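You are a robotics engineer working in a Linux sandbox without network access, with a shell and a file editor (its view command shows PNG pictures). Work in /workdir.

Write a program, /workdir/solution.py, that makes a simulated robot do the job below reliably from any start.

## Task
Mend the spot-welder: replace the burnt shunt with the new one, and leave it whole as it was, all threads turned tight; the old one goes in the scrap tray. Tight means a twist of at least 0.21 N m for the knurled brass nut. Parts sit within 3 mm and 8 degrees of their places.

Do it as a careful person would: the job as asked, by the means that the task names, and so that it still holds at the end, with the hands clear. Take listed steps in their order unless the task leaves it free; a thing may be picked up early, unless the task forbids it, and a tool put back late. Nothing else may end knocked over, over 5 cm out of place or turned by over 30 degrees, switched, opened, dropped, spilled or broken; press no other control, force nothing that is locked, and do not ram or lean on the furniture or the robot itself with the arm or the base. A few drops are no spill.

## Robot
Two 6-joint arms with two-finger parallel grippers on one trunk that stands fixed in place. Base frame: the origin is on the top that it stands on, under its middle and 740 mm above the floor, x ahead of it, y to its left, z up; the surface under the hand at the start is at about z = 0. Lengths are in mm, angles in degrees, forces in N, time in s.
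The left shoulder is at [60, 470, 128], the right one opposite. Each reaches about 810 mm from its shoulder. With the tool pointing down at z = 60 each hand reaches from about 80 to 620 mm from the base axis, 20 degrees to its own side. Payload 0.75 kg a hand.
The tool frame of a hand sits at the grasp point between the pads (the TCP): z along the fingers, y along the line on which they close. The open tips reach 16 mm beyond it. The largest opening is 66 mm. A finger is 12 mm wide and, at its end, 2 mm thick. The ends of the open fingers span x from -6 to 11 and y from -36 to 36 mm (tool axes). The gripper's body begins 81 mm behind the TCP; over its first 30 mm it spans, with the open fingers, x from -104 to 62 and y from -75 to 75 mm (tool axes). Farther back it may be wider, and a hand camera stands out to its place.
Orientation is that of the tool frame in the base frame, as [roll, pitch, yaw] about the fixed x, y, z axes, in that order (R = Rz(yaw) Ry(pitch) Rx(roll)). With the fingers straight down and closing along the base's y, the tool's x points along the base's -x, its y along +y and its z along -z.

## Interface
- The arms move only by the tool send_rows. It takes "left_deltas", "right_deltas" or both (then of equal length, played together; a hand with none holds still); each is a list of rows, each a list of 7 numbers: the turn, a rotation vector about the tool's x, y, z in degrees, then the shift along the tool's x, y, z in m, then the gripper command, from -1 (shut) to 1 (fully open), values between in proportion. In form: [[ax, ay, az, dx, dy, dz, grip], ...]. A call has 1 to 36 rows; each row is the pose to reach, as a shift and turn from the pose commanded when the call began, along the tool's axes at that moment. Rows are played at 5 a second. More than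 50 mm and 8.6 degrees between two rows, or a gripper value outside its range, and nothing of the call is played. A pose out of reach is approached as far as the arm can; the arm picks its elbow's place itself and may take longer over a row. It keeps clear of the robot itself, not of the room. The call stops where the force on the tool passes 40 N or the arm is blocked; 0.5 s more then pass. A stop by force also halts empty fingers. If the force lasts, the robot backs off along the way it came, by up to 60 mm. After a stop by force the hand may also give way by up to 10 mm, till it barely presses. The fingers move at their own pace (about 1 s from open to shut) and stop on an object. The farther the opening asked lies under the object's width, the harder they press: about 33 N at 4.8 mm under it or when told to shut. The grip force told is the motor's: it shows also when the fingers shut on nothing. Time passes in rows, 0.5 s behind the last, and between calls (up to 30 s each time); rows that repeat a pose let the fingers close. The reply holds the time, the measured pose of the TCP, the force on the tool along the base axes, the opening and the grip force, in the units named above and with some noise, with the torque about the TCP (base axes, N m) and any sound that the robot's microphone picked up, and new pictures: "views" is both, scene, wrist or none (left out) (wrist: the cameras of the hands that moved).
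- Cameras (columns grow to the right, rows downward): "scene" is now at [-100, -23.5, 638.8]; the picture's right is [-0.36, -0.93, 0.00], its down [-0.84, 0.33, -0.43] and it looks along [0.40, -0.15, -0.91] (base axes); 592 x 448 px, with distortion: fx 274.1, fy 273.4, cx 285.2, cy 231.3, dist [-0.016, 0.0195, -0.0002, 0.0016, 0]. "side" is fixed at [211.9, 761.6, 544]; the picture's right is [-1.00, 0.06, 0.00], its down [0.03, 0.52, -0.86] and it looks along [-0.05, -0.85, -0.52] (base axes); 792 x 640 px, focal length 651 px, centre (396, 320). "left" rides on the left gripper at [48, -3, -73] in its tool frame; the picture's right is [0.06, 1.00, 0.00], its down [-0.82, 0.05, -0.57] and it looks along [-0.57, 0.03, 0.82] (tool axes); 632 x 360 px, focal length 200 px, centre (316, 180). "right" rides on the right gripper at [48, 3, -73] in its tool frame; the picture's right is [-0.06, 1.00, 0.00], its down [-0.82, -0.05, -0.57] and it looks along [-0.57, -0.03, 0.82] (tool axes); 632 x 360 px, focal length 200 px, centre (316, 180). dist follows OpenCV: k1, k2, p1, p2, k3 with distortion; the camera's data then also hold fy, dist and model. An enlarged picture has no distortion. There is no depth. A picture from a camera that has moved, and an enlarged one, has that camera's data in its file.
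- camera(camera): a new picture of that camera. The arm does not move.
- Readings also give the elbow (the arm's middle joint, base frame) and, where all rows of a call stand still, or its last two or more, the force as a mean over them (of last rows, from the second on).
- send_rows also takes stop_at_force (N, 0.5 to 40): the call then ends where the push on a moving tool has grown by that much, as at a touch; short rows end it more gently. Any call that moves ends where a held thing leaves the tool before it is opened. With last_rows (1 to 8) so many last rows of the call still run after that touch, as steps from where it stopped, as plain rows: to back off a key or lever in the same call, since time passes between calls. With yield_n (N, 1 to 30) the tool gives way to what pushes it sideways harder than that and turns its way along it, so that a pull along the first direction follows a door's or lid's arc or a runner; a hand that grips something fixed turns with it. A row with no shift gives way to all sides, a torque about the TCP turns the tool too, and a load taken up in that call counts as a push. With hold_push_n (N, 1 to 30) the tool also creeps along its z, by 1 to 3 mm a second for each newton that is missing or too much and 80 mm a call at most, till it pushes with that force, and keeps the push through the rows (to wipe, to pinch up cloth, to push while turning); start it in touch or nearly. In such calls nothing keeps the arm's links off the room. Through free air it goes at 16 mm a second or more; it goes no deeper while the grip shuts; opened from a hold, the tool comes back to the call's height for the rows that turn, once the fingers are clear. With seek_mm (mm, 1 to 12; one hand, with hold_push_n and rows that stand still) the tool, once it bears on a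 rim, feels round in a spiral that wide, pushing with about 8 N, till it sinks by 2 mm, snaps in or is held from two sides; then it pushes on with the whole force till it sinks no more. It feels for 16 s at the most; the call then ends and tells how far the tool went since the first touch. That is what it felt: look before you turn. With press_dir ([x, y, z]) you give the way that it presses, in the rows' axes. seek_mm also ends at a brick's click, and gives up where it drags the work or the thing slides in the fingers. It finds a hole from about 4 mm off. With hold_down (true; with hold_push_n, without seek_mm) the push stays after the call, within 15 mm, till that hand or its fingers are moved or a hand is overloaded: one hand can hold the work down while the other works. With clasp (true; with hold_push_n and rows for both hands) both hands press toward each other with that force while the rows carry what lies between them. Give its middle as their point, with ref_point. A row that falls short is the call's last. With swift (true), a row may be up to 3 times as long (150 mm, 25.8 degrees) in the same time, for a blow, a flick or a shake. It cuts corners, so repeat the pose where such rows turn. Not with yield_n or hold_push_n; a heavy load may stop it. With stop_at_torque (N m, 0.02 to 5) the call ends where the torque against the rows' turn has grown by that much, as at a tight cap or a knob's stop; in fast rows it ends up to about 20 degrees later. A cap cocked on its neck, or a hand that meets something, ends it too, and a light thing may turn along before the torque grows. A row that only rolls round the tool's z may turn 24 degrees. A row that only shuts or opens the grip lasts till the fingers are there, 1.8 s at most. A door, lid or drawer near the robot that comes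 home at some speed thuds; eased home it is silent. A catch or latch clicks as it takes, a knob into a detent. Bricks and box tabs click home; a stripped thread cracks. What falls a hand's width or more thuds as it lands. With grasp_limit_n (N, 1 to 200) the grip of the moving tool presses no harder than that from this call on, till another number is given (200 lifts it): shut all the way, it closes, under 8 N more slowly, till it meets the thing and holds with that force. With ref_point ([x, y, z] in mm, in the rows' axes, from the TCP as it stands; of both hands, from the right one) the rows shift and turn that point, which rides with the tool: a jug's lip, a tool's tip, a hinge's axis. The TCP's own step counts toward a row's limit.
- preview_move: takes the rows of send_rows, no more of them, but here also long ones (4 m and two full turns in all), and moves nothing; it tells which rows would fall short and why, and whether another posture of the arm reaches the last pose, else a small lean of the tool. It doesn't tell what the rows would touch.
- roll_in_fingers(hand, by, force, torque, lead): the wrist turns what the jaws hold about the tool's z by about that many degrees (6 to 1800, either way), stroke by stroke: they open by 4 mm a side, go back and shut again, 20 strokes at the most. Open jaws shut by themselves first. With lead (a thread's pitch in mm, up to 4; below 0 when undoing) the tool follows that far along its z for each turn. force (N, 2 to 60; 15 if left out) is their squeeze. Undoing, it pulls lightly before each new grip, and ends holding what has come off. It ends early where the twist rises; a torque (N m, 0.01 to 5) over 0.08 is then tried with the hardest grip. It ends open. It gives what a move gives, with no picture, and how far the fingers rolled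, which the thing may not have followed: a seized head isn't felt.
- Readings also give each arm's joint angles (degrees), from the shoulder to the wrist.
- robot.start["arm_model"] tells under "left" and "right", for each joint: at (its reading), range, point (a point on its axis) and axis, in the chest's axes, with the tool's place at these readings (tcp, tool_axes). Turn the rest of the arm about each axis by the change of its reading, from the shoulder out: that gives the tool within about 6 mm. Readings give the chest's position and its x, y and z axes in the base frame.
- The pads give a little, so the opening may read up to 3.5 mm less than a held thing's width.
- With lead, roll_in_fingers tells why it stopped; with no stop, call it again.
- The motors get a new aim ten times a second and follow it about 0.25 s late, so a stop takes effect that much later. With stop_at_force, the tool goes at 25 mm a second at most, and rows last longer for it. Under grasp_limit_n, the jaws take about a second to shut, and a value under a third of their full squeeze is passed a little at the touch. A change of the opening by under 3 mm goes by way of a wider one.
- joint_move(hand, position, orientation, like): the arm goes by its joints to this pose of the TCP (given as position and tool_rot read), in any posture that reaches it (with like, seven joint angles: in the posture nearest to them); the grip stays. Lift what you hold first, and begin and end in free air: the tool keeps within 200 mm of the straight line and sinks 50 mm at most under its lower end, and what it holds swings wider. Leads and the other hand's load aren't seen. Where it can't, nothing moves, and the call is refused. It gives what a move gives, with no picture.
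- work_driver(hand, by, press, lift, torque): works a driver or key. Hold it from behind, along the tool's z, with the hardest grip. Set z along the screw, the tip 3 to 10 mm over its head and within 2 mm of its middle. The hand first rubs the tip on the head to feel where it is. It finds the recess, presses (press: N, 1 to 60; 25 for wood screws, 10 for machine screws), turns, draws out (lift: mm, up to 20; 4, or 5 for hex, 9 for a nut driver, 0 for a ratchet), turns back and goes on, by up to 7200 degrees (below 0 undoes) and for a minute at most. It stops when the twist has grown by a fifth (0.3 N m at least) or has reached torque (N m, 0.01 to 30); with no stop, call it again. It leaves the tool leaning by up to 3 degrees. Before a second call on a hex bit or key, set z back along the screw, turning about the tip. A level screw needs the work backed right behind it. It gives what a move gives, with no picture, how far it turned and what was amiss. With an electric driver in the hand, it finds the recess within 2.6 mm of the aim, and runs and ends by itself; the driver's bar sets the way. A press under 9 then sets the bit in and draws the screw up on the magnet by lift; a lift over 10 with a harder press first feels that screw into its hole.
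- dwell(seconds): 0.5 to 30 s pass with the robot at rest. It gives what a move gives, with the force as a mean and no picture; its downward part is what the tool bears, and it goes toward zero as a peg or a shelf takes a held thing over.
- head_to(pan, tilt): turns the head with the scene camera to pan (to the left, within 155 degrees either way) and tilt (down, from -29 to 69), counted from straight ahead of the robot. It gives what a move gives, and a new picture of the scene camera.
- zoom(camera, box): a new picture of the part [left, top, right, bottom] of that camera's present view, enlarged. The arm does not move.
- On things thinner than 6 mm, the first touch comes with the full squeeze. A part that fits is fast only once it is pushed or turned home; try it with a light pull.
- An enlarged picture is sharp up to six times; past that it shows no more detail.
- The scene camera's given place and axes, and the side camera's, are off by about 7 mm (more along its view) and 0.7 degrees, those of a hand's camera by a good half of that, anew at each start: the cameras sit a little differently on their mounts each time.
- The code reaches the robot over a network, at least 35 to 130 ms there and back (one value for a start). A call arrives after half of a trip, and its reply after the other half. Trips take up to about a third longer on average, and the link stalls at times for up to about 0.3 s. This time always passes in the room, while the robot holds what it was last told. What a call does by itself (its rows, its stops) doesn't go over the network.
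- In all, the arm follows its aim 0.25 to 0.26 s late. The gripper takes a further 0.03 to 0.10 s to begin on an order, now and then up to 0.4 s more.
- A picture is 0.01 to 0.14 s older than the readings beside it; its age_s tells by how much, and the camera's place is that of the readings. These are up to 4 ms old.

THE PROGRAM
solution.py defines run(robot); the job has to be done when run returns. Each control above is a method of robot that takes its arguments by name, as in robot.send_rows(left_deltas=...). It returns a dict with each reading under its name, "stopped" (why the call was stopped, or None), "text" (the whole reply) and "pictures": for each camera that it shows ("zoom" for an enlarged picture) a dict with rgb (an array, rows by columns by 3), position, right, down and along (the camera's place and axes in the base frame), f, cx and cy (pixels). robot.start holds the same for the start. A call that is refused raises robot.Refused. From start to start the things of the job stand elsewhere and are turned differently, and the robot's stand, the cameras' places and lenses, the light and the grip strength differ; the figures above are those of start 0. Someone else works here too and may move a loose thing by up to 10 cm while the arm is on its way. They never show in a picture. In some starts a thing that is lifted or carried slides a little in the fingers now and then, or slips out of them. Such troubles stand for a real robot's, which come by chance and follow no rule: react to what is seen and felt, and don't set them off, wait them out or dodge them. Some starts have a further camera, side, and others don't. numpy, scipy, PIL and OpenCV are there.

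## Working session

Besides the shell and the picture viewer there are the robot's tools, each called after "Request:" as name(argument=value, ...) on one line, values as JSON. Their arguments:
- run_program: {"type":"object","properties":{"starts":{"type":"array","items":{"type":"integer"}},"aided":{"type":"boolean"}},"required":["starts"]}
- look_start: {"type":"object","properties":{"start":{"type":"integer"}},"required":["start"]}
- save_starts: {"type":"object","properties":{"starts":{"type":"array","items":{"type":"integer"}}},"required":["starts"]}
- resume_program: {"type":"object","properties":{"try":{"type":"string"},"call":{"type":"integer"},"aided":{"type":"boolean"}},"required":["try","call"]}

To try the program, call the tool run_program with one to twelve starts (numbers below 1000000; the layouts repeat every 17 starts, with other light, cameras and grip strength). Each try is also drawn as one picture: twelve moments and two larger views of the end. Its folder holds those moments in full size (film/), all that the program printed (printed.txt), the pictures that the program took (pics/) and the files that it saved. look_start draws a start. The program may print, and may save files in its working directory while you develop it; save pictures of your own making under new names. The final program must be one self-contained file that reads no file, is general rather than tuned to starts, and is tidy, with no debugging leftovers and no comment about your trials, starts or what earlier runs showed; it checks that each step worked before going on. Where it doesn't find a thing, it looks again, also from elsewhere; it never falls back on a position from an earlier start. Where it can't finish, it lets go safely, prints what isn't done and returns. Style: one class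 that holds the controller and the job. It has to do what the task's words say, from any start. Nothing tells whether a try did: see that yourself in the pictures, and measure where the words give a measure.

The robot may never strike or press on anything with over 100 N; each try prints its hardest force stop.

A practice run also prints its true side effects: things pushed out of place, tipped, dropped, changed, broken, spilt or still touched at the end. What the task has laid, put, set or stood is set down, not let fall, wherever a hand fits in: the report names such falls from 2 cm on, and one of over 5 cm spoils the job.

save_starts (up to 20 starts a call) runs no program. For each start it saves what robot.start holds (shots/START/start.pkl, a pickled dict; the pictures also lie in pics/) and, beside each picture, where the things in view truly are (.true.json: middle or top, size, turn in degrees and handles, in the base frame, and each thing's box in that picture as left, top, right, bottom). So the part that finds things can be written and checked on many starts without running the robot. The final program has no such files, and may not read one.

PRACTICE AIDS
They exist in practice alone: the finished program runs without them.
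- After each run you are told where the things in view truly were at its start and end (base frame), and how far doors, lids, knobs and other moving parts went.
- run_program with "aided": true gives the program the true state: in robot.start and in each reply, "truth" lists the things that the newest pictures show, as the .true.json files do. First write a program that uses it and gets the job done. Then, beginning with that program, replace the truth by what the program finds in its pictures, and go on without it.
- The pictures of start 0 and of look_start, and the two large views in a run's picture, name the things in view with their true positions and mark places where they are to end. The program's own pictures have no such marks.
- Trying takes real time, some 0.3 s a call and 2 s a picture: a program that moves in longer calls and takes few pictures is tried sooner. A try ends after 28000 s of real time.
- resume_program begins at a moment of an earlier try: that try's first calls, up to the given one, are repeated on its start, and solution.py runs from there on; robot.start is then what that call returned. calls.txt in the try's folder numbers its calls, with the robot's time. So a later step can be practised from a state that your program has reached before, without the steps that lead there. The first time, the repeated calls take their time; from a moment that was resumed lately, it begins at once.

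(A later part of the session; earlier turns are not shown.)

```bash
cd /workdir && wc -l src/*.py && cat src/a_head.py src/d_arm.py
```

```text
  144 src/a_head.py
  132 src/b_outline.py
  160 src/c_vision.py
  262 src/d_arm.py
  157 src/e_see.py
  259 src/f_hand.py
  129 src/g_job.py
    4 src/z_run.py
 1247 total
"""Mends the spot-welder: the burnt shunt goes to the scrap tray, the new one takes its place.

All things are found by fitting their outlines to pictures. The welder itself serves as the
target against which the cameras and the soft arms are calibrated as the work goes on.
Lengths are in mm, angles in degrees; a pose is a 4 x 4 matrix.
"""
import contextlib
import functools
import itertools
from types import SimpleNamespace

import cv2
import numpy as np
from numpy.linalg import inv, norm
from scipy.spatial.transform import Rotation

# What lies on the inner side of an edge, as against its outer side.
YELLOW, COPPER, LIGHT, GREY, DARK, RED, ANY = range(7)

# The welder, seen from the point on the bench midway between its studs; x runs toward its back.
# Each block: low corner, high corner, radius of its edges, look.
PLATE = ((-49.9, -255.2, 2.3), (150, 235.2, 8), 0, YELLOW)
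LABEL = ((-5.2, 126.1, 88.4), (35, 196.4, 88.4), 0, LIGHT)
BLOCKS = (
    ((-30, 112, 10.4), (130, 210.2, 88), 8.2, GREY),
    ((-18, 43, 35.5), (18, 112, 62), 2.1, COPPER),
    ((-18, -88.1, 35.5), (84, -43.2, 62), 2.1, COPPER),
    ((40.4, 95.4, 25), (92, 111.6, 76), 1.3, GREY),
    ((41.2, -11.8, 9), (92, 4.6, 76), 1.3, GREY),
    ((104.5, -188, 34), (129.9, 112, 65.4), 1.8, COPPER),
)
FITTINGS = (((43, 0, 27), (89, 95, 73)), ((55, -225, 40), (75, 0, 60)), ((50, -240, 30), (130, -185, 68)))
SOLIDS = tuple(block[:2] for block in BLOCKS) + FITTINGS
STUD_Y, STUD_TOP = 65.0, 92.5
THREAD_END = 87.0  # the height at which a nut leaves its thread

# The loose things, seen from the middle of their underside; the long ones lie along y.
# half: half their width and length; seat: the height at which they sit in the welder;
# grip: the height of the TCP when they are gripped.
NUT = SimpleNamespace(round=True, half=(14.9, 14.9), height=17, seat=79, grip=20.5, rim=14.5, foot=4.5, bore=5.05)
COLLAR = SimpleNamespace(round=True, half=(13.4, 13.4), height=11, seat=68, grip=18.7, rim=13, foot=0.4, bore=4.8)
SHUNT = SimpleNamespace(round=False, half=(15, 82), height=51, seat=62, grip=31, arch=25, tab=6, tin=44, bore=4.5)
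TRAY = SimpleNamespace(round=False, half=(65, 105), height=30, floor=4)

# The cells in which the bench round the welder is mapped.
CELL = 3.0
CELLS = np.stack(np.meshgrid(np.arange(-360, 360, CELL), np.arange(-660, 660, CELL), 8.0, indexing="ij"), -1)[:, :, 0]
ON_PLATE = ((CELLS > PLATE[0]) & (CELLS < PLATE[1]))[..., :2].all(-1)

TIGHT = 0.21  # N m
CRUISE = 150.0  # the height of the TCP at which a hand and its load clear the welder
TIP = 16.0  # from the TCP to the ends of the fingers
STROKE = 324.0  # how far the hand turns a nut with one grip
LEAD = 1.25 * STROKE / 360  # how far a nut runs along its thread in a stroke
WRIST = 200.0  # from the wrist to the TCP
SLACK = np.array([0.31, 0.62, 0.38, 0.12, 0.07, 0.24])  # how far friction lets each joint trail its command
JITTER = np.array([0.07, 0.1, 0.12, 0.09, 0.1, 0.12])  # the scatter of where each joint comes to rest
JOINTS = [0, 1, 3, 4, 5, 6]  # the moving ones among the seven that are read


def expect(condition, trouble):
    """Ends the step at hand unless all is well."""
    if not condition:
        raise RuntimeError(trouble)


# ---------------------------------------------------------------- geometry

def frame(place=(0, 0, 0), axes=None):
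    pose = np.eye(4)
    pose[:3, 3] = place
    if axes is not None:
        pose[:3, :3] = axes
    return pose


def turn(vector):
    return cv2.Rodrigues(np.radians(np.asarray(vector, float)))[0]


def rotvec(pose):
    return Rotation.from_matrix(pose[:3, :3]).as_rotvec(degrees=True)


def apply(pose, points):
    return np.asarray(points, float) @ pose[:3, :3].T + pose[:3, 3]


def unit(vectors):
    return vectors / np.maximum(norm(vectors, axis=-1, keepdims=True), 1e-9)


def offset(to, start):
    """The turn and the shift, along the outer axes, that lead from one pose to another."""
    return np.r_[rotvec(to[:3, :3] @ start[:3, :3].T), to[:3, 3] - start[:3, 3]]


def nudge(pose, step):
    return frame(pose[:3, 3] + step[3:], turn(step[:3]) @ pose[:3, :3])


def raised(pose, by):
    return frame((0, 0, by)) @ pose


def aloft(pose):
    return raised(pose, max(0.0, CRUISE - pose[2, 3]))


def level(place, yaw=0.0):
    return frame(place, turn((0, 0, yaw)))


def heading(pose):
    return np.degrees(np.arctan2(pose[1, 0], pose[0, 0]))


def tilt(pose):
    return np.degrees(np.arccos(np.clip(pose[2, 2], -1, 1)))


def downward(place, yaw=0.0, lean=0.0):
    """A tool pose with the fingers down. At yaw 0 its camera looks ahead; lean brings it over the TCP."""
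    return frame(place, turn((0, 0, yaw)) @ np.diag([-1.0, 1.0, -1.0]) @ turn((0, lean, 0)))


def corners(low, high):
    return np.array(list(itertools.product(*zip(low, high))), float)


def grid(*spans):
    """All combinations of values from -half to half, for each (half, step)."""
    axes = [np.arange(-int(half / step), int(half / step) + 1) * step for half, step in spans]
    return np.stack(np.meshgrid(*axes), -1).reshape(-1, len(spans))


def behind(points, eye, low, high):
    """Which points a box hides from the eye."""
    way = eye - points
    way[abs(way) < 1e-6] = 1e-6
    first, second = (np.asarray(low) - points) / way, (np.asarray(high) - points) / way
    enter, leave = np.minimum(first, second).max(1), np.maximum(first, second).min(1)
    return (enter < leave) & (leave > 0) & (enter < 1)


class WelderRepair:
    """The controller of the two arms and the job that they do."""

    def __init__(self, robot):
        self.robot = robot
        self.state = dict(robot.start)
        self.left, self.right = self.make_arm("left", 1), self.make_arm("right", -1)
        self.welder = None
        self.scene_pose = None
        self.lenses = dict(robot.start["pictures"])
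        self.nuts, self.collars = ([self.make_part(f"{arm.name} {name}", shape, arm) for arm in (self.left, self.right)]
                                   for name, shape in (("nut", NUT), ("collar", COLLAR)))
        self.burnt = self.make_part("burnt shunt", SHUNT, self.right)
        self.spare = self.make_part("new shunt", SHUNT, self.left)
        self.tray = self.make_part("scrap tray", TRAY, self.right)
        self.parts = self.nuts + self.collars + [self.burnt, self.spare]

    @staticmethod
    def make_part(name, shape, arm):
        return SimpleNamespace(name=name, shape=shape, arm=arm, pose=None, seat=None, in_hand=None, on_stud=False)

    def call(self, control, **arguments):
        reply = getattr(self.robot, control)(**arguments)
        if control != "zoom":
            self.state.update(reply)
        return reply

    # ------------------------------------------------------------ the arms' model

    def make_arm(self, name, side):
        model, chest = self.state["arm_model"][name], np.array(self.state["chest position"])
        arm = SimpleNamespace(
            name=name, side=side, opening=66.0, load=None, resting=False, sightings=[], weights=None,
            zero=np.array(model["at"])[JOINTS], limits=np.array(model["range"])[JOINTS],
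            points=np.array(model["point"])[JOINTS] + chest, axes=unit(np.array(model["axis"])[JOINTS]),
            home=frame(model["tcp"] + chest, Rotation.from_matrix(np.transpose(model["tool_axes"])).as_matrix()))
        arm.command, arm.slack = self.joints(arm), SLACK.copy()
        arm.doubt = np.array([np.diag([0.5, 0.2 * slack]) ** 2 for slack in SLACK])
        arm.mount = inv(self.reading(arm)) @ self.told_pose(self.state["pictures"][name])
        return arm

    def reading(self, arm):
        angles = self.state[arm.name + "_tool_rot"]
        return frame(self.state[arm.name + "_position"], Rotation.from_euler("xyz", angles, degrees=True).as_matrix())

    def width(self, arm):
        return self.state[arm.name + "_gripper_width"]

    def joints(self, arm):
        """The joint angles, refined by the tool's pose, which is read more finely."""
        return self.inverse(arm, self.reading(arm), np.array(self.state[arm.name + "_joint angles"])[JOINTS])

    @staticmethod
    def forward(arm, joints):
        """The pose that is read at these joint angles, and its Jacobian."""
        pose, axes, points = np.eye(4), [], []
        for axis, point, angle in zip(arm.axes, arm.points, joints - arm.zero):
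            axes.append(pose[:3, :3] @ axis)
            points.append(apply(pose, point))
            rotation = turn(axis * angle)
            pose = pose @ frame(point - rotation @ point, rotation)
        pose = pose @ arm.home
        return pose, np.c_[axes, np.radians(np.cross(axes, pose[:3, 3] - points))].T

    def inverse(self, arm, goal, joints):
        for _ in range(40):
            pose, jacobian = self.forward(arm, joints)
            step = np.linalg.solve(jacobian.T @ jacobian + 1e-3 * np.eye(6), jacobian.T @ offset(goal, pose))
            joints = joints + step * min(1.0, 20 / max(abs(step).max(), 1e-9))
            if abs(step).max() < 1e-3:
                break
        return joints

    def posture(self, arm, joints):
        """A posture with the ways in which joint offsets, sag and the arm's footing can displace the tool."""
        pose, jacobian = self.forward(arm, joints)
        lever = pose[:3, 3] - arm.points[0]
        footing = np.eye(6)
        footing[3:, :3] = np.radians(np.cross(np.eye(3), lever)).T
        sag = jacobian * jacobian[5] * (0, 0.08, 0.1, 0.4, 0.4, 0)
        causes = np.c_[jacobian * (1.5, 1, 1, 2, 1.5, 2), footing * (0.5, 0.5, 0.5, 10, 10, 3), sag]
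        heavy = arm.load if arm.load is not None and arm.load.shape is SHUNT else None
        return SimpleNamespace(joints=joints, pose=pose, causes=causes, heavy=heavy, age=len(arm.sightings))

    @staticmethod
    def kinship(a, b):
        """The covariance of the tool's displacements in two postures."""
        near = np.exp(-0.5 * norm((a.joints - b.joints) / (25, 25, 25, 25, 25, 80)) ** 2)
        shared = near + 0.003 * min(a.age, b.age) + 2.0 * (a.heavy is not None and a.heavy is b.heavy)
        return a.causes @ b.causes.T + shared * np.diag(np.square([0.25, 0.25, 0.15, 1.0, 1.0, 1.2]))

    def learn(self, arm, pose, spread):
        """Takes in a sighting of the tool's true pose (Gaussian process regression over the postures)."""
        sighting = self.posture(arm, self.joints(arm))
        sighting.error = offset(pose, sighting.pose)
        sighting.row = [self.kinship(sighting, other) for other in arm.sightings + [sighting]]
        sighting.row[-1] += spread + np.diag(np.square([0.08] * 3 + [0.1] * 3))
        arm.sightings.append(sighting)
        count = len(arm.sightings)
        blocks = [[arm.sightings[i].row[j] if j <= i else arm.sightings[j].row[i].T for j in range(count)]
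                  for i in range(count)]
        arm.weights = np.linalg.solve(np.block(blocks), np.concatenate([each.error for each in arm.sightings]))

    def displacement(self, arm, joints):
        if not arm.sightings:
            return np.zeros(6)
        here = self.posture(arm, joints)
        return np.hstack([self.kinship(here, other) for other in arm.sightings]) @ arm.weights

    def tool(self, arm):
        """Where the tool truly is."""
        return nudge(self.reading(arm), self.displacement(arm, self.joints(arm)))

    def solve(self, arm, goal):
        """The joint angles, elbow up, at which the tool truly is at the goal; None if there are none."""
        way = goal[:3, 3] - WRIST * goal[:3, 2] - arm.points[1]
        if norm(way) > 598:
            return None
        waist = -arm.side * np.degrees(np.arctan2(way[1], way[0]))
        joints = np.array([waist, 10.0, 90.0, 0.0, 80.0, 0.0])
        pose, jacobian = self.forward(arm, joints)
        joints[5] = offset(goal, pose)[:3] @ jacobian[:3, 5]
        joints = self.inverse(arm, goal, joints)
        for _ in range(2):
            joints[5] = (joints[5] + 180) % 360 - 180
            aim = nudge(goal, -self.displacement(arm, joints))
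            joints = self.inverse(arm, aim, joints)
        within = (joints > arm.limits[:, 0] + 2).all() and (joints < arm.limits[:, 1] - 2).all()
        return joints if within and norm(offset(aim, self.forward(arm, joints)[0])) < 0.1 else None

    def learn_slack(self, arm, sense, moved):
        """Updates each joint's command and slack from how far it trails (a Kalman filter for each)."""
        lag = arm.command - self.joints(arm)
        for joint in np.flatnonzero(sense):
            surprise = lag[joint] - sense[joint] * arm.slack[joint]
            if moved[joint] * sense[joint] < 0.1:
                if surprise * sense[joint] < 0.05:
                    continue
                surprise += 0.05 * sense[joint]
            effect, doubt = np.array([1, sense[joint]]), arm.doubt[joint]
            gain = doubt @ effect / (effect @ doubt @ effect + JITTER[joint] ** 2)
            arm.command[joint] -= gain[0] * surprise
            arm.slack[joint] += gain[1] * surprise
            arm.doubt[joint] = doubt - np.outer(gain, effect @ doubt)
        arm.slack = np.clip(arm.slack, 0.4 * SLACK, 1.7 * SLACK)

    # ------------------------------------------------------------ moving

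    def play(self, arm, commands, **options):
        """Sends joint commands as rows. Tells whether they were played to the end."""
        arm.resting = False
        grip = float(np.clip(arm.opening / 33 - 1, -1, 1))
        travel = min(norm((commands[-1] - arm.command) * (1, 1, 1, 1, 1, 0.03)), 40)
        arm.doubt[:, 0, 0] += 0.02 ** 2 + (0.008 * travel) ** 2
        arm.doubt[:, 1, 1] += (0.002 * travel * SLACK) ** 2
        for first in range(0, len(commands), 36):
            origin, batch = inv(self.forward(arm, arm.command)[0]), commands[first:first + 36]
            steps = [origin @ self.forward(arm, joints)[0] for joints in batch]
            rows = [[*rotvec(step).tolist(), *(step[:3, 3] / 1000).tolist(), grip] for step in steps]
            stopped = self.call("send_rows", **{arm.name + "_deltas": rows}, **options)["stopped"]
            arm.command = self.joints(arm) if stopped else batch[-1].copy()
            arm.doubt[:, 0, 0] += 0.2 ** 2 * bool(stopped)
            if arm.load and ("left the tool" in str(stopped) or self.width(arm) < 4):
                part, part.pose, arm.load = arm.load, self.held(arm), None
                raise RuntimeError(f"the {part.name} slipped from the fingers")
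            if stopped:
                return False
        return True

    def reach(self, arm, goal):
        joints = self.solve(arm, goal)
        expect(joints is not None, f"the {arm.name} hand cannot reach its goal")
        return joints

    def miss(self, arm, goal):
        """What the tool lacks of the goal, reckoned at the underside of its load or at its fingertips."""
        point = frame(arm.load.in_hand[:3, 3] if arm.load else (0, 0, TIP))
        return offset(goal @ point, self.tool(arm) @ point)

    def spare_joints(self, arm, goal):
        """Joint angles for the goal that leave a joint at rest where moving it would do more harm than good."""
        before = self.joints(arm)
        step, (pose, jacobian) = self.reach(arm, goal) - before, self.forward(arm, before)
        jacobian[3:] += np.radians(np.cross(jacobian[:3].T, 20 * pose[:3, 2])).T
        yaw = 0.25 if arm.load and arm.load.shape is SHUNT else 0.5
        harm = jacobian / np.array([0.25, 0.25, yaw, 0.3, 0.3, 0.8])[:, None]
        reversing = (arm.command - before) * np.sign(step) < 0.3 * arm.slack
        scatter = (norm(harm, axis=0) * JITTER * np.where(reversing, 1.4, 1.0)) ** 2
        choices = []
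        for moving in np.array(list(itertools.product((False, True), repeat=6)))[1:]:
            trial = np.zeros(6)
            trial[moving] = np.linalg.lstsq(harm[:, moving], harm @ step, rcond=None)[0]
            choices.append((norm(harm @ (trial - step)) ** 2 + scatter[moving].sum(), before + trial))
        return min(choices, key=lambda choice: choice[0])[1]

    def glide(self, arm, goal, pace=10.0, touching=False):
        """Goes straight to the goal, each joint's command leading by what its friction holds back."""
        start, before = self.reading(arm), self.joints(arm)
        way = offset(self.forward(arm, self.spare_joints(arm, goal))[0], start)
        count = 2 + int(1.6 * max(norm(way[3:]) / pace, norm(way[:3]) / 5))
        joints, placed, sense, commands = before, before, np.zeros(6), []
        resting = np.clip(arm.command - before, -0.4 * arm.slack, 0.4 * arm.slack)
        for share in np.sin(np.pi / 2 * np.arange(1, count + 1) / count):
            joints = self.inverse(arm, nudge(start, way * share), joints)
            moving = (abs(joints - placed) > 0.04) | ((joints - placed) * sense > 0)
            sense, placed = np.where(moving, np.sign(joints - placed), sense), np.where(moving, joints, placed)
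            commands.append(placed + np.where(sense, sense * arm.slack, resting))
        if not touching:
            expect(self.play(arm, commands), f"the {arm.name} hand met something")
            self.learn_slack(arm, sense, self.joints(arm) - before)
        else:
            self.play(arm, commands)

    def settle(self, arm, goal, sideways=0.7, upright=1.2):
        """Glides to the goal and corrects till the tool is within the bounds."""
        for _ in range(9):
            miss = self.miss(arm, goal)
            if norm(miss[3:5]) < sideways and abs(miss[5]) < upright and norm(miss[:3]) < 1.3:
                return
            self.glide(arm, goal)
        expect(norm(self.miss(arm, goal)[3:]) < 8, f"the {arm.name} hand does not come to its goal")

    def swing(self, arm, goal):
        """Travels through free air to a goal at about the same height, easing in and out."""
        before, after = self.joints(arm), self.reach(arm, goal)
        start, end = self.forward(arm, before)[0], self.forward(arm, after)[0]
        path = [self.forward(arm, before + share * (after - before))[0] for share in np.linspace(0, 1, 9)]
        steps = np.array([offset(b, a) for a, b in zip(path, path[1:])])
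        count = 2 + int(8 * max(norm(steps[:, 3:], axis=1).max() / 20, norm(steps[:, :3], axis=1).max() / 4.8))
        commands = []
        for share in (1 - np.cos(np.pi * np.arange(1, count + 1) / count)) / 2:
            joints = before + share * (after - before)
            pose = self.forward(arm, joints)[0]
            pose[2, 3] = max(pose[2, 3], start[2, 3] + share * (end[2, 3] - start[2, 3]))
            commands.append(self.inverse(arm, pose, joints))
        expect(self.play(arm, commands), f"the {arm.name} arm was stopped on its way")

    def urge(self, arm, rise, roll=0.0, pace=20.0, **options):
        """Raises the command and rolls it clockwise about the tool's axis, whether the hand can follow or not."""
        start = arm.command
        end = self.inverse(arm, raised(self.forward(arm, start)[0], rise), start)
        end[5] -= arm.side * roll
        count = int(np.ceil(max(abs(roll) / pace, abs(rise) / 4, 1)))
        return self.play(arm, [start + (end - start) * (k + 1) / count for k in range(count)], **options)

    def stir(self, arm, radius):
        """Swings the wrist's command round a spiral, so that a load that bears on a stud finds its way onto it."""
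        swell = np.r_[np.linspace(0.2, 1, 32), np.linspace(0.75, 0, 4)] * np.degrees(radius / WRIST)
        circling = swell * np.exp(0.75j * np.arange(36))
        self.play(arm, [arm.command + (0, 0, 0, each.real, each.imag, 0) for each in circling])

    def relax(self, arm):
        """Takes back whatever the command presses with."""
        joints = self.joints(arm)
        self.play(arm, [joints + np.clip(arm.command - joints, -0.3 * arm.slack, 0.3 * arm.slack)])

    def set_grip(self, arm, opening):
        self.relax(arm)
        arm.opening = min(opening, 66.0)
        self.play(arm, [arm.command] * 3)
```

```bash
cd /workdir && cat src/f_hand.py
```

```text
    # ------------------------------------------------------------ handling

    def travel(self, arm, goal):
        """Rises clear of the welder and goes to a pose above the goal."""
        if self.tool(arm)[2, 3] < CRUISE - 8:
            self.glide(arm, aloft(self.tool(arm)))
        self.swing(arm, aloft(goal))

    def rest(self, arm):
        """Takes the arm out of the other's way and out of the head's view."""
        if not arm.resting:
            self.travel(arm, downward((280, 500 * arm.side, 240)))
            arm.resting = True

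    def make_way_for(self, arm):
        self.rest(self.right if arm is self.left else self.left)

    def held(self, arm):
        """Where the load is."""
        return self.tool(arm) @ arm.load.in_hand

    @staticmethod
    def holding(arm, pose):
        """Where the tool has to be for its load to have this pose."""
        in_hand = arm.load.in_hand
        if arm.load.shape.round and tilt(in_hand) > 176:
            in_hand = downward(in_hand[:3, 3])
        return pose @ inv(in_hand)

    def within_reach(self, arm, goal):
        """Whether the hand can work at a pose and come there from above, with some roll to spare."""
        postures = [self.solve(arm, pose) for pose in (goal, raised(aloft(goal), 20))]
        return all(joints is not None and abs(joints[5]) < 168 for joints in postures)

    def close_on(self, part, width):
        """Shuts the fingers on a part and makes sure that they hold something that wide."""
        arm = part.arm
        self.set_grip(arm, 0)
        if not -5 < self.width(arm) - width < 2.5:
            self.set_grip(arm, width + 12)
            raise RuntimeError(f"the fingers missed the {part.name}")
        arm.load, part.in_hand = part, inv(self.tool(arm)) @ part.pose

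    def let_go(self, arm):
        arm.load.pose, arm.load = self.held(arm), None
        self.set_grip(arm, self.width(arm) + 12)

    def slide(self, arm, place, height, step):
        """Moves the load straight up or down to a height above a place, step by step, till something holds it back.

        Gives the height that it has come to.
        """
        now, stalls = self.held(arm)[2, 3] - place[2, 3], 0
        sense, weight = np.sign(height - now), 2.5 * (arm.load.shape is SHUNT)
        for _ in range(40):
            resistance = -sense * (self.state[arm.name + "_ft_force"][2] + weight)
            if (height - now) * sense < 1.5 or stalls > 4 or resistance > (24, 12, 8)[min(stalls, 2)]:
                break
            aim = raised(place, now + sense * (step + 1.5 * stalls))
            self.glide(arm, self.holding(arm, aim), pace=2.5, touching=True)
            before, now = now, self.held(arm)[2, 3] - place[2, 3]
            stalls = stalls + 1 if (now - before) * sense < 1.0 else 0
        return now

    def lower(self, arm, place):
        """Lowers the load till it bears on something. Tells whether it then is at the place's height."""
        if self.held(arm)[2, 3] > place[2, 3] + 10:
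            self.slide(arm, place, 7, 6)
        return self.slide(arm, place, -10, 3) < 5

    def set_down(self, arm, place):
        """Puts the load down on a place below it and lets go."""
        self.glide(arm, self.holding(arm, raised(place, 40)))
        self.sight(arm)
        self.check_hold(arm)
        self.settle(arm, self.holding(arm, raised(place, 11)), 2.0, 3.0)
        expect(self.lower(arm, place), f"something is in the way of the {arm.load.name}")
        self.check_hold(arm)
        self.let_go(arm)

    def slip_on(self, part):
        """Puts the part in the hand over the end of its stud or studs."""
        arm, rim = part.arm, raised(part.seat, STUD_TOP - part.shape.seat)
        self.travel(arm, self.holding(arm, raised(rim, 20)))
        self.sight(arm, part.seat[:3, 3])
        for shift in ((0, 0), (0, 0), (1.5, 0), (-1.5, 0), (0, 1.5), (0, -1.5), (3, 0), (-3, 0)):
            self.check_hold(arm)
            self.settle(arm, self.holding(arm, raised(rim, 9)), 1.2, 2.0)
            self.sight(arm, part.seat[:3, 3])
            self.check_hold(arm)
            aim = frame((*shift, 0)) @ rim
            self.settle(arm, self.holding(arm, raised(aim, 3.5)), 0.55, 1.5)
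            if self.slide(arm, aim, -5.5, 4.5) > -3:
                self.stir(arm, 4.0)
                self.slide(arm, aim, -5.5, 4.5)
            part.on_stud = self.held(arm)[2, 3] < STUD_TOP - 3
            if part.on_stud:
                return
        raise RuntimeError(f"the {part.name} does not go onto its stud")

    def free_place(self, arm):
        """The bare spot on the bench, in front of the welder, that is handiest for an arm."""
        for _ in range(2):
            bare = (bench_map(self.picture(), self.welder, self.obstacles()) < 0) & ~ON_PLATE
            room = CELL * cv2.distanceTransform(cv2.medianBlur(bare.astype(np.uint8), 3), cv2.DIST_L2, 5)
            from_mast = norm(apply(self.welder, CELLS)[..., :2], axis=-1)
            cost = norm(CELLS - (-90, 150 * arm.side, 0), axis=-1) + 8 * np.maximum(60 - room, 0)
            usable = (room > 40) & (from_mast > 165) & (CELLS[..., 0] < -80) & (CELLS[..., 1] * arm.side > 30)
            for x, y, _ in CELLS[usable][np.argsort(cost[usable])][:2000:20]:
                place = self.welder @ level((x, y, 0))
                if self.within_reach(arm, place @ downward((0, 0, NUT.grip))):
                    return place
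            self.rest(arm)
        raise RuntimeError("there is no room on the bench")

    def find(self, part):
        """Looks for a thing that may have left its place: on its stud, from the head and then from above."""
        arm = part.arm
        if part.seat is not None and part.pose is not None and norm((part.pose - part.seat)[:2, 3]) < 15:
            self.travel(arm, part.seat @ self.grasp_for(part, part.seat).pose)
            self.set_grip(arm, 66)
            if self.look_on_stud(part):
                return
        self.rest(arm)
        if part.pose is not None and part.pose[2, 3] < 12 and self.look_at(None, part, 20):
            return
        part.pose = None
        if self.spot(None, part):
            return
        for x, y, yaw in ((-60, 230, 0), (60, 330, -60), (20, 120, -20), (-110, 120, -60)):
            view = self.welder @ downward((x, y * arm.side, 200), yaw * arm.side, 15)
            if self.solve(arm, view) is not None:
                self.travel(arm, view)
                self.sight(arm)
                if self.spot(arm, part):
                    return
        raise RuntimeError(f"the {part.name} is not to be seen")

    def grasp_for(self, part, place):
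        """How to grip a part that lies at a place: the tool's pose in the part's frame, and the width between the pads.

        Each part is the same when turned round, so the grasp also tells which way it is taken to lie.
        """
        arm, shape = part.arm, part.shape
        if shape.round:
            holds = [(downward((0, 0, shape.grip)), 2 * shape.half[0])]
            yaws = [heading(self.welder) - heading(place) + yaw for yaw in (0, 30, -30, 60, -60, 90, -90)]
        elif part is self.burnt:
            holds = [(downward((0, 0, shape.height - 5), 90 * arm.side * way, 20 * way) @ frame((0, 0, -8)),
                      2 * shape.half[0]) for way in (1, -1)]
            yaws = [0, 180]
        else:
            holds = [(downward((0, 0, shape.grip), 0, lean), 2 * shape.arch) for lean in (0, -8, -16, -24)]
            toward_welder = apply(inv(place), self.welder[:3, 3])[0] > 0
            yaws = [0, 180] if toward_welder else [180, 0]
        for (pose, width), yaw in itertools.product(holds, yaws):
            turned = place @ level((0, 0, 0), yaw)
            if self.within_reach(arm, part.seat @ pose) and self.within_reach(arm, turned @ pose):
                return SimpleNamespace(pose=pose, width=width, place=turned)
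        raise RuntimeError(f"the {part.name} is out of reach")

    def pick_up(self, part):
        """Takes a part from the bench."""
        arm, grasp = part.arm, self.grasp_for(part, part.pose)
        part.pose = grasp.place
        self.travel(arm, part.pose @ grasp.pose)
        self.set_grip(arm, grasp.width + 15)
        self.glide(arm, raised(part.pose @ grasp.pose, 65))
        self.sight(arm)
        expect(self.look_at(arm, part, 20), f"the {part.name} is not where it was")
        self.settle(arm, raised(part.pose @ grasp.pose, 45), 2.5, 5)
        self.settle(arm, raised(part.pose @ grasp.pose, 18), 1.5, 3)
        expect(self.look_at(arm, part, 4, least=0.3), f"the {part.name} is not where it was")
        self.settle(arm, part.pose @ grasp.pose, 0.9)
        self.close_on(part, grasp.width)
        self.glide(arm, raised(self.tool(arm), 15), pace=4)

    def lift_off(self, part):
        """Draws a collar or a shunt off its stud or studs."""
        arm, grasp = part.arm, self.grasp_for(part, part.seat)
        self.travel(arm, part.seat @ grasp.pose)
        self.set_grip(arm, grasp.width + 13)
        self.sight(arm)
        self.settle(arm, raised(part.seat @ grasp.pose, 16), 1.5, 3)
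        self.sight(arm)
        self.settle(arm, part.seat @ grasp.pose, 0.9)
        part.pose = part.seat
        self.close_on(part, grasp.width)
        expect(self.draw_off(part, part.seat), f"the {part.name} sticks on its stud")

    def draw_off(self, part, seat):
        """Pulls lightly on the part in the hand. Tells whether it came clear of its stud."""
        stud = STUD_TOP - seat[2, 3]
        part.on_stud = self.slide(part.arm, seat, stud + 7, 6) < stud + 3
        return not part.on_stud

    # ------------------------------------------------------------ threads

    @staticmethod
    def stroke_left(arm, sense):
        """How far the hand can still roll clockwise (sense 1) or the other way (sense -1, then below 0)."""
        return arm.side * arm.command[5] + sense * STROKE / 2

    def twist(self, arm):
        return self.state[arm.name + "_torque"][2]

    def regrip(self, nut, height, sense):
        """Winds the open hand back for a full stroke in that sense, and grips the nut at that height."""
        arm = nut.arm
        if arm.load:
            self.let_go(arm)
        self.urge(arm, 0, self.stroke_left(arm, -sense))
        nut.pose = level((*nut.seat[:2, 3], height), heading(self.tool(arm)) + 180)
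        self.settle(arm, nut.pose @ downward((0, 0, NUT.grip)), 1.1, 1.5)
        self.close_on(nut, 2 * NUT.half[0])

    def nut_height(self, nut):
        """Brings the open hand over a nut and measures how high it sits on its stud."""
        arm, above = nut.arm, nut.seat @ downward((0, 0, 48))
        if arm.load:
            self.let_go(arm)
        self.travel(arm, above)
        self.set_grip(arm, 2 * NUT.half[0] + 12)
        self.sight(arm)
        self.settle(arm, above, 1.5, 3)
        expect(self.look_on_stud(nut), f"the {nut.name} is not on its stud")
        return nut.pose[2, 3]

    def unscrew(self, nut):
        """Turns a nut till it comes off its stud."""
        arm, height = nut.arm, self.nut_height(nut)
        for _ in range(12):
            self.regrip(nut, height, -1)
            self.urge(arm, 4, -STROKE)
            height = min(height + LEAD, THREAD_END)
            if height > THREAD_END - LEAD and self.draw_off(nut, level(nut.seat[:3, 3], heading(self.held(arm)))):
                return
        raise RuntimeError(f"the {nut.name} does not come off")

    def screw_down(self, nut):
        """Turns a nut that sits on its stud till the twist rises. Gives what the wrist reads while it turns freely."""
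        arm, height, running = nut.arm, self.nut_height(nut), []
        for _ in range(10):
            self.regrip(nut, height, 1)
            height = max(height - LEAD, NUT.seat)
            if not self.urge(arm, -3, STROKE, 18 if height > NUT.seat + 1.5 else 4.5, stop_at_torque=0.25):
                return max(np.median(running), 0.05) if running else 0.12
            running.append(self.twist(arm))
        raise RuntimeError(f"the {nut.name} does not run down its thread")

    def tighten(self, nut):
        """Screws a nut home and tightens it little by little. Gives the twist that it took."""
        friction, twists, best = self.screw_down(nut), [], 0.0
        while best < 1.6 * TIGHT and len(twists) < 30:
            self.urge(nut.arm, 0, 1.5)
            twists.append(self.twist(nut.arm) - friction)
            best = max(best, sum(twists[-3:]) / 3)
        return best
```

```bash
cd /workdir && cat src/e_see.py src/g_job.py src/z_run.py
```

```text
    # ------------------------------------------------------------ seeing

    @staticmethod
    def told_pose(data):
        axes = np.c_[data["right"], data["down"], data["along"]]
        return frame(data["position"], Rotation.from_matrix(axes).as_matrix())

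    def picture(self, arm=None, target=None, span=0.0):
        """A picture from a hand's camera or, with no arm, from the head's; enlarged to span mm round a target."""
        name = arm.name if arm else "scene"
        lens = self.lenses[name]
        pose = self.tool(arm) @ arm.mount if arm else self.scene_pose
        size = np.array(lens["rgb"].shape[1::-1], float)
        middle, half = size / 2, size / 2
        if target is not None:
            x, y, depth = apply(inv(pose), target)
            half = half * np.clip(span * lens["f"] / max(depth, 1.0) / size[1], 1 / 8, 1)
            middle = np.clip((lens["cx"], lens["cy"]) + lens["f"] * np.array([x, y]) / max(depth, 1.0), half, size - half)
        data = self.call("zoom", camera=name, box=np.r_[middle - half, middle + half].tolist())["pictures"]["zoom"]
        picture = SimpleNamespace(image=np.asarray(data["rgb"], np.float32), pose=pose, focal=data["f"],
                                  centre=np.array([data["cx"], data["cy"]]) - 0.5,
                                  clear=np.ones(data["rgb"].shape[:2], np.uint8))
        if arm:
            self.mask_fingers(arm, picture)
        return picture

    def mask_fingers(self, arm, picture):
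        lower = [(-3, -0.7, 17), (9, -0.7, 17), (-3, 3, 17), (9, 3, 17), (-17, 2.5, -22), (23, 2.5, -22),
                 (-11, 21, -22), (17, 21, -22)]
        upper = lower[4:] + [(x, y, z) for x in (-28, 34) for y in (4, 30) for z in (-42, -65)]
        for side, piece in itertools.product((-1, 1), (lower, upper)):
            points = (np.array(piece) + (0, self.width(arm) / 2, 0)) * (1, side, 1)
            pixels = project(picture, apply(inv(arm.mount), points))
            cv2.fillConvexPoly(picture.clear, cv2.convexHull(pixels.astype(np.int32)), 0)

    def calibrate_mount(self, arm):
        """Finds where the hand's camera sits from how it sees the fingers."""
        tool = self.tool(arm)
        picture = self.picture(arm, apply(tool, (0, 0, 8)), 62)
        picture.clear[:] = 1
        picture.pose = np.eye(4)

        def outline(eye):
            return fingers_outline(self.width(arm), eye)

        guess, _ = search(picture, [inv(arm.mount)], outline, grid((10, 1), (10, 1), (27, 3)), 5)
        guess, _ = search(picture, [guess], outline, grid((1.5, 0.3), (1.5, 0.3), (4, 1)), 2)
        found = fit([picture], guess, outline, [0.35] * 3 + [5] * 3, (5, 3, 2))
        if found.share > 0.6:
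            arm.mount = inv(found.pose)
        return found.share > 0.6

    def blockers(self, but=None):
        """Boxes round the parts whose places are known."""
        boxes = []
        for part in self.parts:
            if part is not but and part.pose is not None:
                pose = self.held(part.arm) if part.arm.load is part else part.pose
                if part.shape is SHUNT:
                    boxes += [(pose, (-16, -83, 0), (16, 83, 5.5)), (pose, (-16, -26, 0), (16, 26, 51))]
                else:
                    reach = part.shape.half[0]
                    boxes.append((pose, (-reach, -reach, 0.5), (reach, reach, part.shape.height - 0.5)))
        return boxes

    def sight(self, arm, *details):
        """Measures the tool's true pose from how its camera sees the welder. Tells whether that worked."""
        pictures = [self.picture(arm)] + [self.picture(arm, point, 110) for point in details]
        camera, blockers = pictures[0].pose, self.blockers()
        starts, doubt, reaches = [self.welder], [0.3] * 3 + [0.5] * 3, (7, 5, 3)
        if len(arm.sightings) < 2:
            swings = [nudge(camera, np.r_[0, 0, yaw, 0, 0, 0]) @ inv(camera) @ self.welder for yaw in range(-8, 9, 2)]
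            starts.append(search(pictures[0], swings, welder_outline, grid((44, 4), (44, 4), (10, 10)), 5)[0])
            doubt, reaches = [4] * 3 + [20] * 3, (20, 14, 10) + reaches
        found = max((fit(pictures[:1], start, welder_outline, doubt, reaches, blockers) for start in starts),
                    key=lambda each: each.count)
        found = fit(pictures, found.pose, welder_outline, [4] * 3 + [20] * 3, (4, 3, 3), blockers)
        if found.share < 0.55 or found.count < 60:
            return False
        tool = self.welder @ inv(found.pose) @ camera @ inv(arm.mount)
        carry = np.eye(6)
        carry[3:, :3] = np.radians(np.cross(np.eye(3), tool[:3, 3] - self.welder[:3, 3])).T
        self.learn(arm, tool, 2 * carry @ found.spread @ carry.T)
        return True

    def find_welder(self):
        """Finds the welder on the bench, and by it the true pose of the head's camera."""
        for pan, tilt_down in ((0, 62), (20, 55), (-20, 55)):
            self.lenses["scene"] = self.call("head_to", pan=pan, tilt=tilt_down)["pictures"]["scene"]
            self.scene_pose = self.told_pose(self.lenses["scene"])
            whole = self.picture()
            starts = [level(turn((0, 0, pan)) @ (260, 0, 0), pan + yaw) for yaw in range(-24, 25, 4)]
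            guess, _ = search(whole, starts, welder_outline, grid((170, 8), (220, 8), (0, 1)), 3)
            found = fit([whole], guess, welder_outline, [1, 1, 3, 15, 15, 12], (6, 4, 3))
            close = [self.picture(None, apply(found.pose, (40, y, 40)), 240) for y in (-125, 110)]
            found = fit(close, found.pose, welder_outline, [1, 1, 3, 15, 15, 12], (8, 5, 3, 3))
            if found.share > 0.5:
                self.welder = level((*found.pose[:2, 3], 0), heading(found.pose))
                self.scene_pose = self.welder @ inv(found.pose) @ self.scene_pose
                return
        raise RuntimeError("the welder is not to be seen")

    def obstacles(self, but=None):
        return self.blockers(but) + [(self.welder, np.add(low, 1), np.add(high, -1)) for low, high in SOLIDS]

    def look_at(self, arm, part, within, place=None, least=0.5):
        """Looks for a thing that lies flat within so many mm of a place, or of its last one. Tells whether it does."""
        shape, outline, blockers = part.shape, outline_of(part.shape), self.obstacles(but=part)
        place = part.pose if place is None else place
        middle = apply(place, (0, 0, shape.height / 2))
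        picture = self.picture(arm, middle, 2 * (within + shape.half[1] + 12))
        step = max(0.8, 3 * norm(middle - picture.pose[:3, 3]) / picture.focal)
        yaws = [0] if shape.round else grid((min(4 + within / 2, 12), 2.5))[:, 0]
        guess, _ = search(picture, [place @ level((0, 0, 0), yaw) for yaw in yaws], outline,
                          grid((within, step), (within, step), (0, 1)), 4, blockers)
        doubt = [0.5, 0.5, 0.01, 4, 4, 1] if shape.round else [0.5, 0.5, 3, 4, 4, 2]
        found = fit([picture], guess, outline, doubt if arm else [0.1, 0.1, *doubt[2:5], 0.1], (8, 5, 3, 3), blockers)
        if found.share < least or found.count < 80 * least:
            return False
        part.pose = level(found.pose[:3, 3], heading(found.pose))
        return True

    def look_on_stud(self, part):
        """Looks whether a part is on its stud or studs, and how high it sits."""
        arm, outline, blockers = part.arm, outline_of(part.shape), self.blockers(but=part)
        self.sight(arm, part.seat[:3, 3])
        picture = self.picture(arm, apply(part.seat, (0, 0, 12)), 2 * part.shape.half[1] + 30)
        guess, _ = search(picture, [part.seat], outline, grid((1, 0.5), (1, 0.5), (6, 0.5)) + (0, 0, 5), 3, blockers)
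        found = fit([picture], guess, outline, [0.3, 0.3, 0.3, 0.8, 0.8, 5], (6, 4, 3), blockers, prior=part.seat)
        part.on_stud = found.share > 0.42 and found.count > 40
        if part.on_stud:
            part.pose = found.pose
        return part.on_stud

    def spot(self, arm, part):
        """Looks for a thing all over the bench, with a hand's camera or the head's. Tells whether it was found."""
        covered = bench_map(self.picture(arm), self.welder, self.obstacles(but=part))
        others = [other.pose for other in self.parts if other is not part and other.pose is not None]
        places = (self.welder @ place for place in likely_places(covered, part.shape))
        return any(self.look_at(arm, part, 25, place) for place in places
                   if all(norm((place - other)[:3, 3]) > 25 for other in others))

    def check_hold(self, arm):
        """Measures how the load sits in the fingers."""
        part, tool = arm.load, self.tool(arm)
        part.pose = tool @ part.in_hand
        shape, outline = part.shape, outline_of(part.shape)
        picture = self.picture(arm, apply(part.pose, (0, 0, 8)), 110 if shape is SHUNT else 50)
        kept = fit([picture], part.pose, outline, [0.7] * 3 + [0.5] * 3, (12, 8, 5, 3))
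        pivots = [tool @ frame((0, 0, 10), turn((0, angle, 0))) @ frame((0, 0, -10)) @ part.in_hand
                  for angle in range(-20, 21, 5)]
        guess, _ = search(picture, pivots, outline, grid((8, 0.5), (1, 0.5), (8, 1)) @ tool[:3, :3].T, 4)
        slid = fit([picture], guess, outline, [3] * 3 + [3] * 3, (8, 5, 3, 3), prior=part.pose)
        found = slid if slid.share > kept.share + 0.1 else kept
        if found.share > 0.4:
            part.pose, part.in_hand = found.pose, inv(tool) @ found.pose


    # ------------------------------------------------------------ the job

    def survey(self):
        """Finds the things of the job and calibrates each arm against the welder."""
        self.rest(self.left)
        self.rest(self.right)
        self.find_welder()
        for part in self.parts:
            part.seat = self.welder @ frame((0, STUD_Y * part.arm.side * part.shape.round, part.shape.seat))
            if part is not self.spare:
                part.pose, part.on_stud = part.seat, True
        for arm, loose in ((self.right, self.tray), (self.left, self.spare)):
            self.make_way_for(arm)
            seen = self.spot(None, loose)
            self.calibrate(arm)
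            if not seen:
                self.find(loose)

    def calibrate(self, arm):
        mounted = False
        views = ((-70, 200, 200, 0), (-30, 120, 200, 0), (-50, 160, 190, -20), (0, 65, 170, -35))
        for x, y, z, yaw in 3 * views:
            view = self.welder @ downward((x, y * arm.side, z), yaw * arm.side)
            if self.solve(arm, view) is not None:
                self.swing(arm, view)
                mounted = mounted or self.calibrate_mount(arm)
                if mounted and self.sight(arm) and len(arm.sightings) == len(views):
                    return
        raise RuntimeError(f"the {arm.name} hand's camera does not make out the welder")

    def take(self, part):
        """Gets a part into the hand, from wherever it is."""
        if not part.arm.load:
            if not part.on_stud:
                self.pick_up(part)
            elif part.shape is NUT:
                self.unscrew(part)
            else:
                self.lift_off(part)
        self.check_hold(part.arm)

    def lay_aside(self, part):
        self.take(part)
        place = self.free_place(part.arm)
        self.travel(part.arm, self.holding(part.arm, place))
        self.set_down(part.arm, place)

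    def scrap(self, part):
        arm, tray = part.arm, self.tray
        if not self.look_at(None, tray, 20):
            self.find(tray)
        self.take(part)
        tray.pose = level(tray.pose[:3, 3], heading(tray.pose) % 180)
        if not self.within_reach(arm, self.holding(arm, tray.pose)):
            tray.pose = tray.pose @ level((0, 0, 0), 180)
        self.travel(arm, self.holding(arm, raised(tray.pose, STUD_TOP + 15)))
        expect(self.look_at(arm, tray, 20) or self.look_at(None, tray, 20), "the scrap tray is not where it was")
        self.set_down(arm, level((*tray.pose[:2, 3], TRAY.floor), heading(tray.pose)))
        self.rest(arm)
        expect(self.look_at(None, tray, 20) and self.look_at(None, part, 20), f"the {part.name} is not where it was put")
        ends = apply(inv(tray.pose) @ part.pose, corners((*np.negative(SHUNT.half), 0), (*SHUNT.half, 0)))
        expect((abs(ends[:, :2]) < TRAY.half).all(), f"the {part.name} is not inside the tray")

    def put_on(self, part):
        arm = part.arm
        self.take(part)
        self.slip_on(part)
        if not self.lower(arm, part.seat):
            self.stir(arm, 3.0)
            expect(self.lower(arm, part.seat), f"the {part.name} sticks on its stud")
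        self.let_go(arm)
        self.glide(arm, raised(self.tool(arm), 35))
        expect(self.look_on_stud(part) and part.pose[2, 3] < part.shape.seat + 5, f"the {part.name} is not seated")

    def screw_on(self, nut):
        if not nut.on_stud:
            self.take(nut)
            self.slip_on(nut)
            self.urge(nut.arm, -2, self.stroke_left(nut.arm, 1))
        nut.twist = self.tighten(nut)
        if self.nut_height(nut) > NUT.seat + 3.5:
            self.unscrew(nut)
            raise RuntimeError(f"the {nut.name} binds before it is down")
        expect(nut.twist > 1.2 * TIGHT, f"the {nut.name} does not get tight")

    def see_through(self, action, part):
        """Does a step. Where it goes wrong, finds the part anew and starts over, unless the same keeps happening."""
        troubles = []
        while True:
            try:
                self.make_way_for(part.arm)
                if part.arm.load and part.on_stud:
                    self.let_go(part.arm)
                if troubles and not part.arm.load:
                    self.find(part)
                return action(part)
            except RuntimeError as trouble:
                troubles.append(str(trouble))
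                if troubles.count(troubles[-1]) > 2:
                    raise
                print(f"Starting the step over, as {trouble}.")

    def withdraw(self):
        """Puts down what a hand still holds and takes both hands clear."""
        for arm in (self.left, self.right):
            with contextlib.suppress(RuntimeError, self.robot.Refused):
                if arm.load and arm.load.on_stud:
                    self.lower(arm, level(arm.load.seat[:3, 3], heading(self.held(arm))))
                    self.let_go(arm)
                elif arm.load:
                    self.lay_aside(arm.load)
            with contextlib.suppress(RuntimeError, self.robot.Refused):
                self.rest(arm)

    def mend(self):
        steps = [(self.lay_aside, part) for part in self.nuts + self.collars[::-1]]
        steps += [(self.scrap, self.burnt), (self.put_on, self.spare)]
        steps += [(self.put_on, collar) for collar in self.collars] + [(self.screw_on, nut) for nut in self.nuts[::-1]]
        try:
            self.survey()
            while steps:
                self.see_through(*steps[0])
                del steps[0]
            print("The welder is mended;", ", ".join(f"the {nut.name} took {nut.twist:.2f} N m" for nut in self.nuts))
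        except (RuntimeError, self.robot.Refused) as trouble:
            undone = ", ".join(f"{action.__name__.replace('_', ' ')} the {part.name}" for action, part in steps)
            print(f"Giving up, as {trouble}. Not done: {undone}.")
        self.withdraw()


def run(robot):
    WelderRepair(robot).mend()
```

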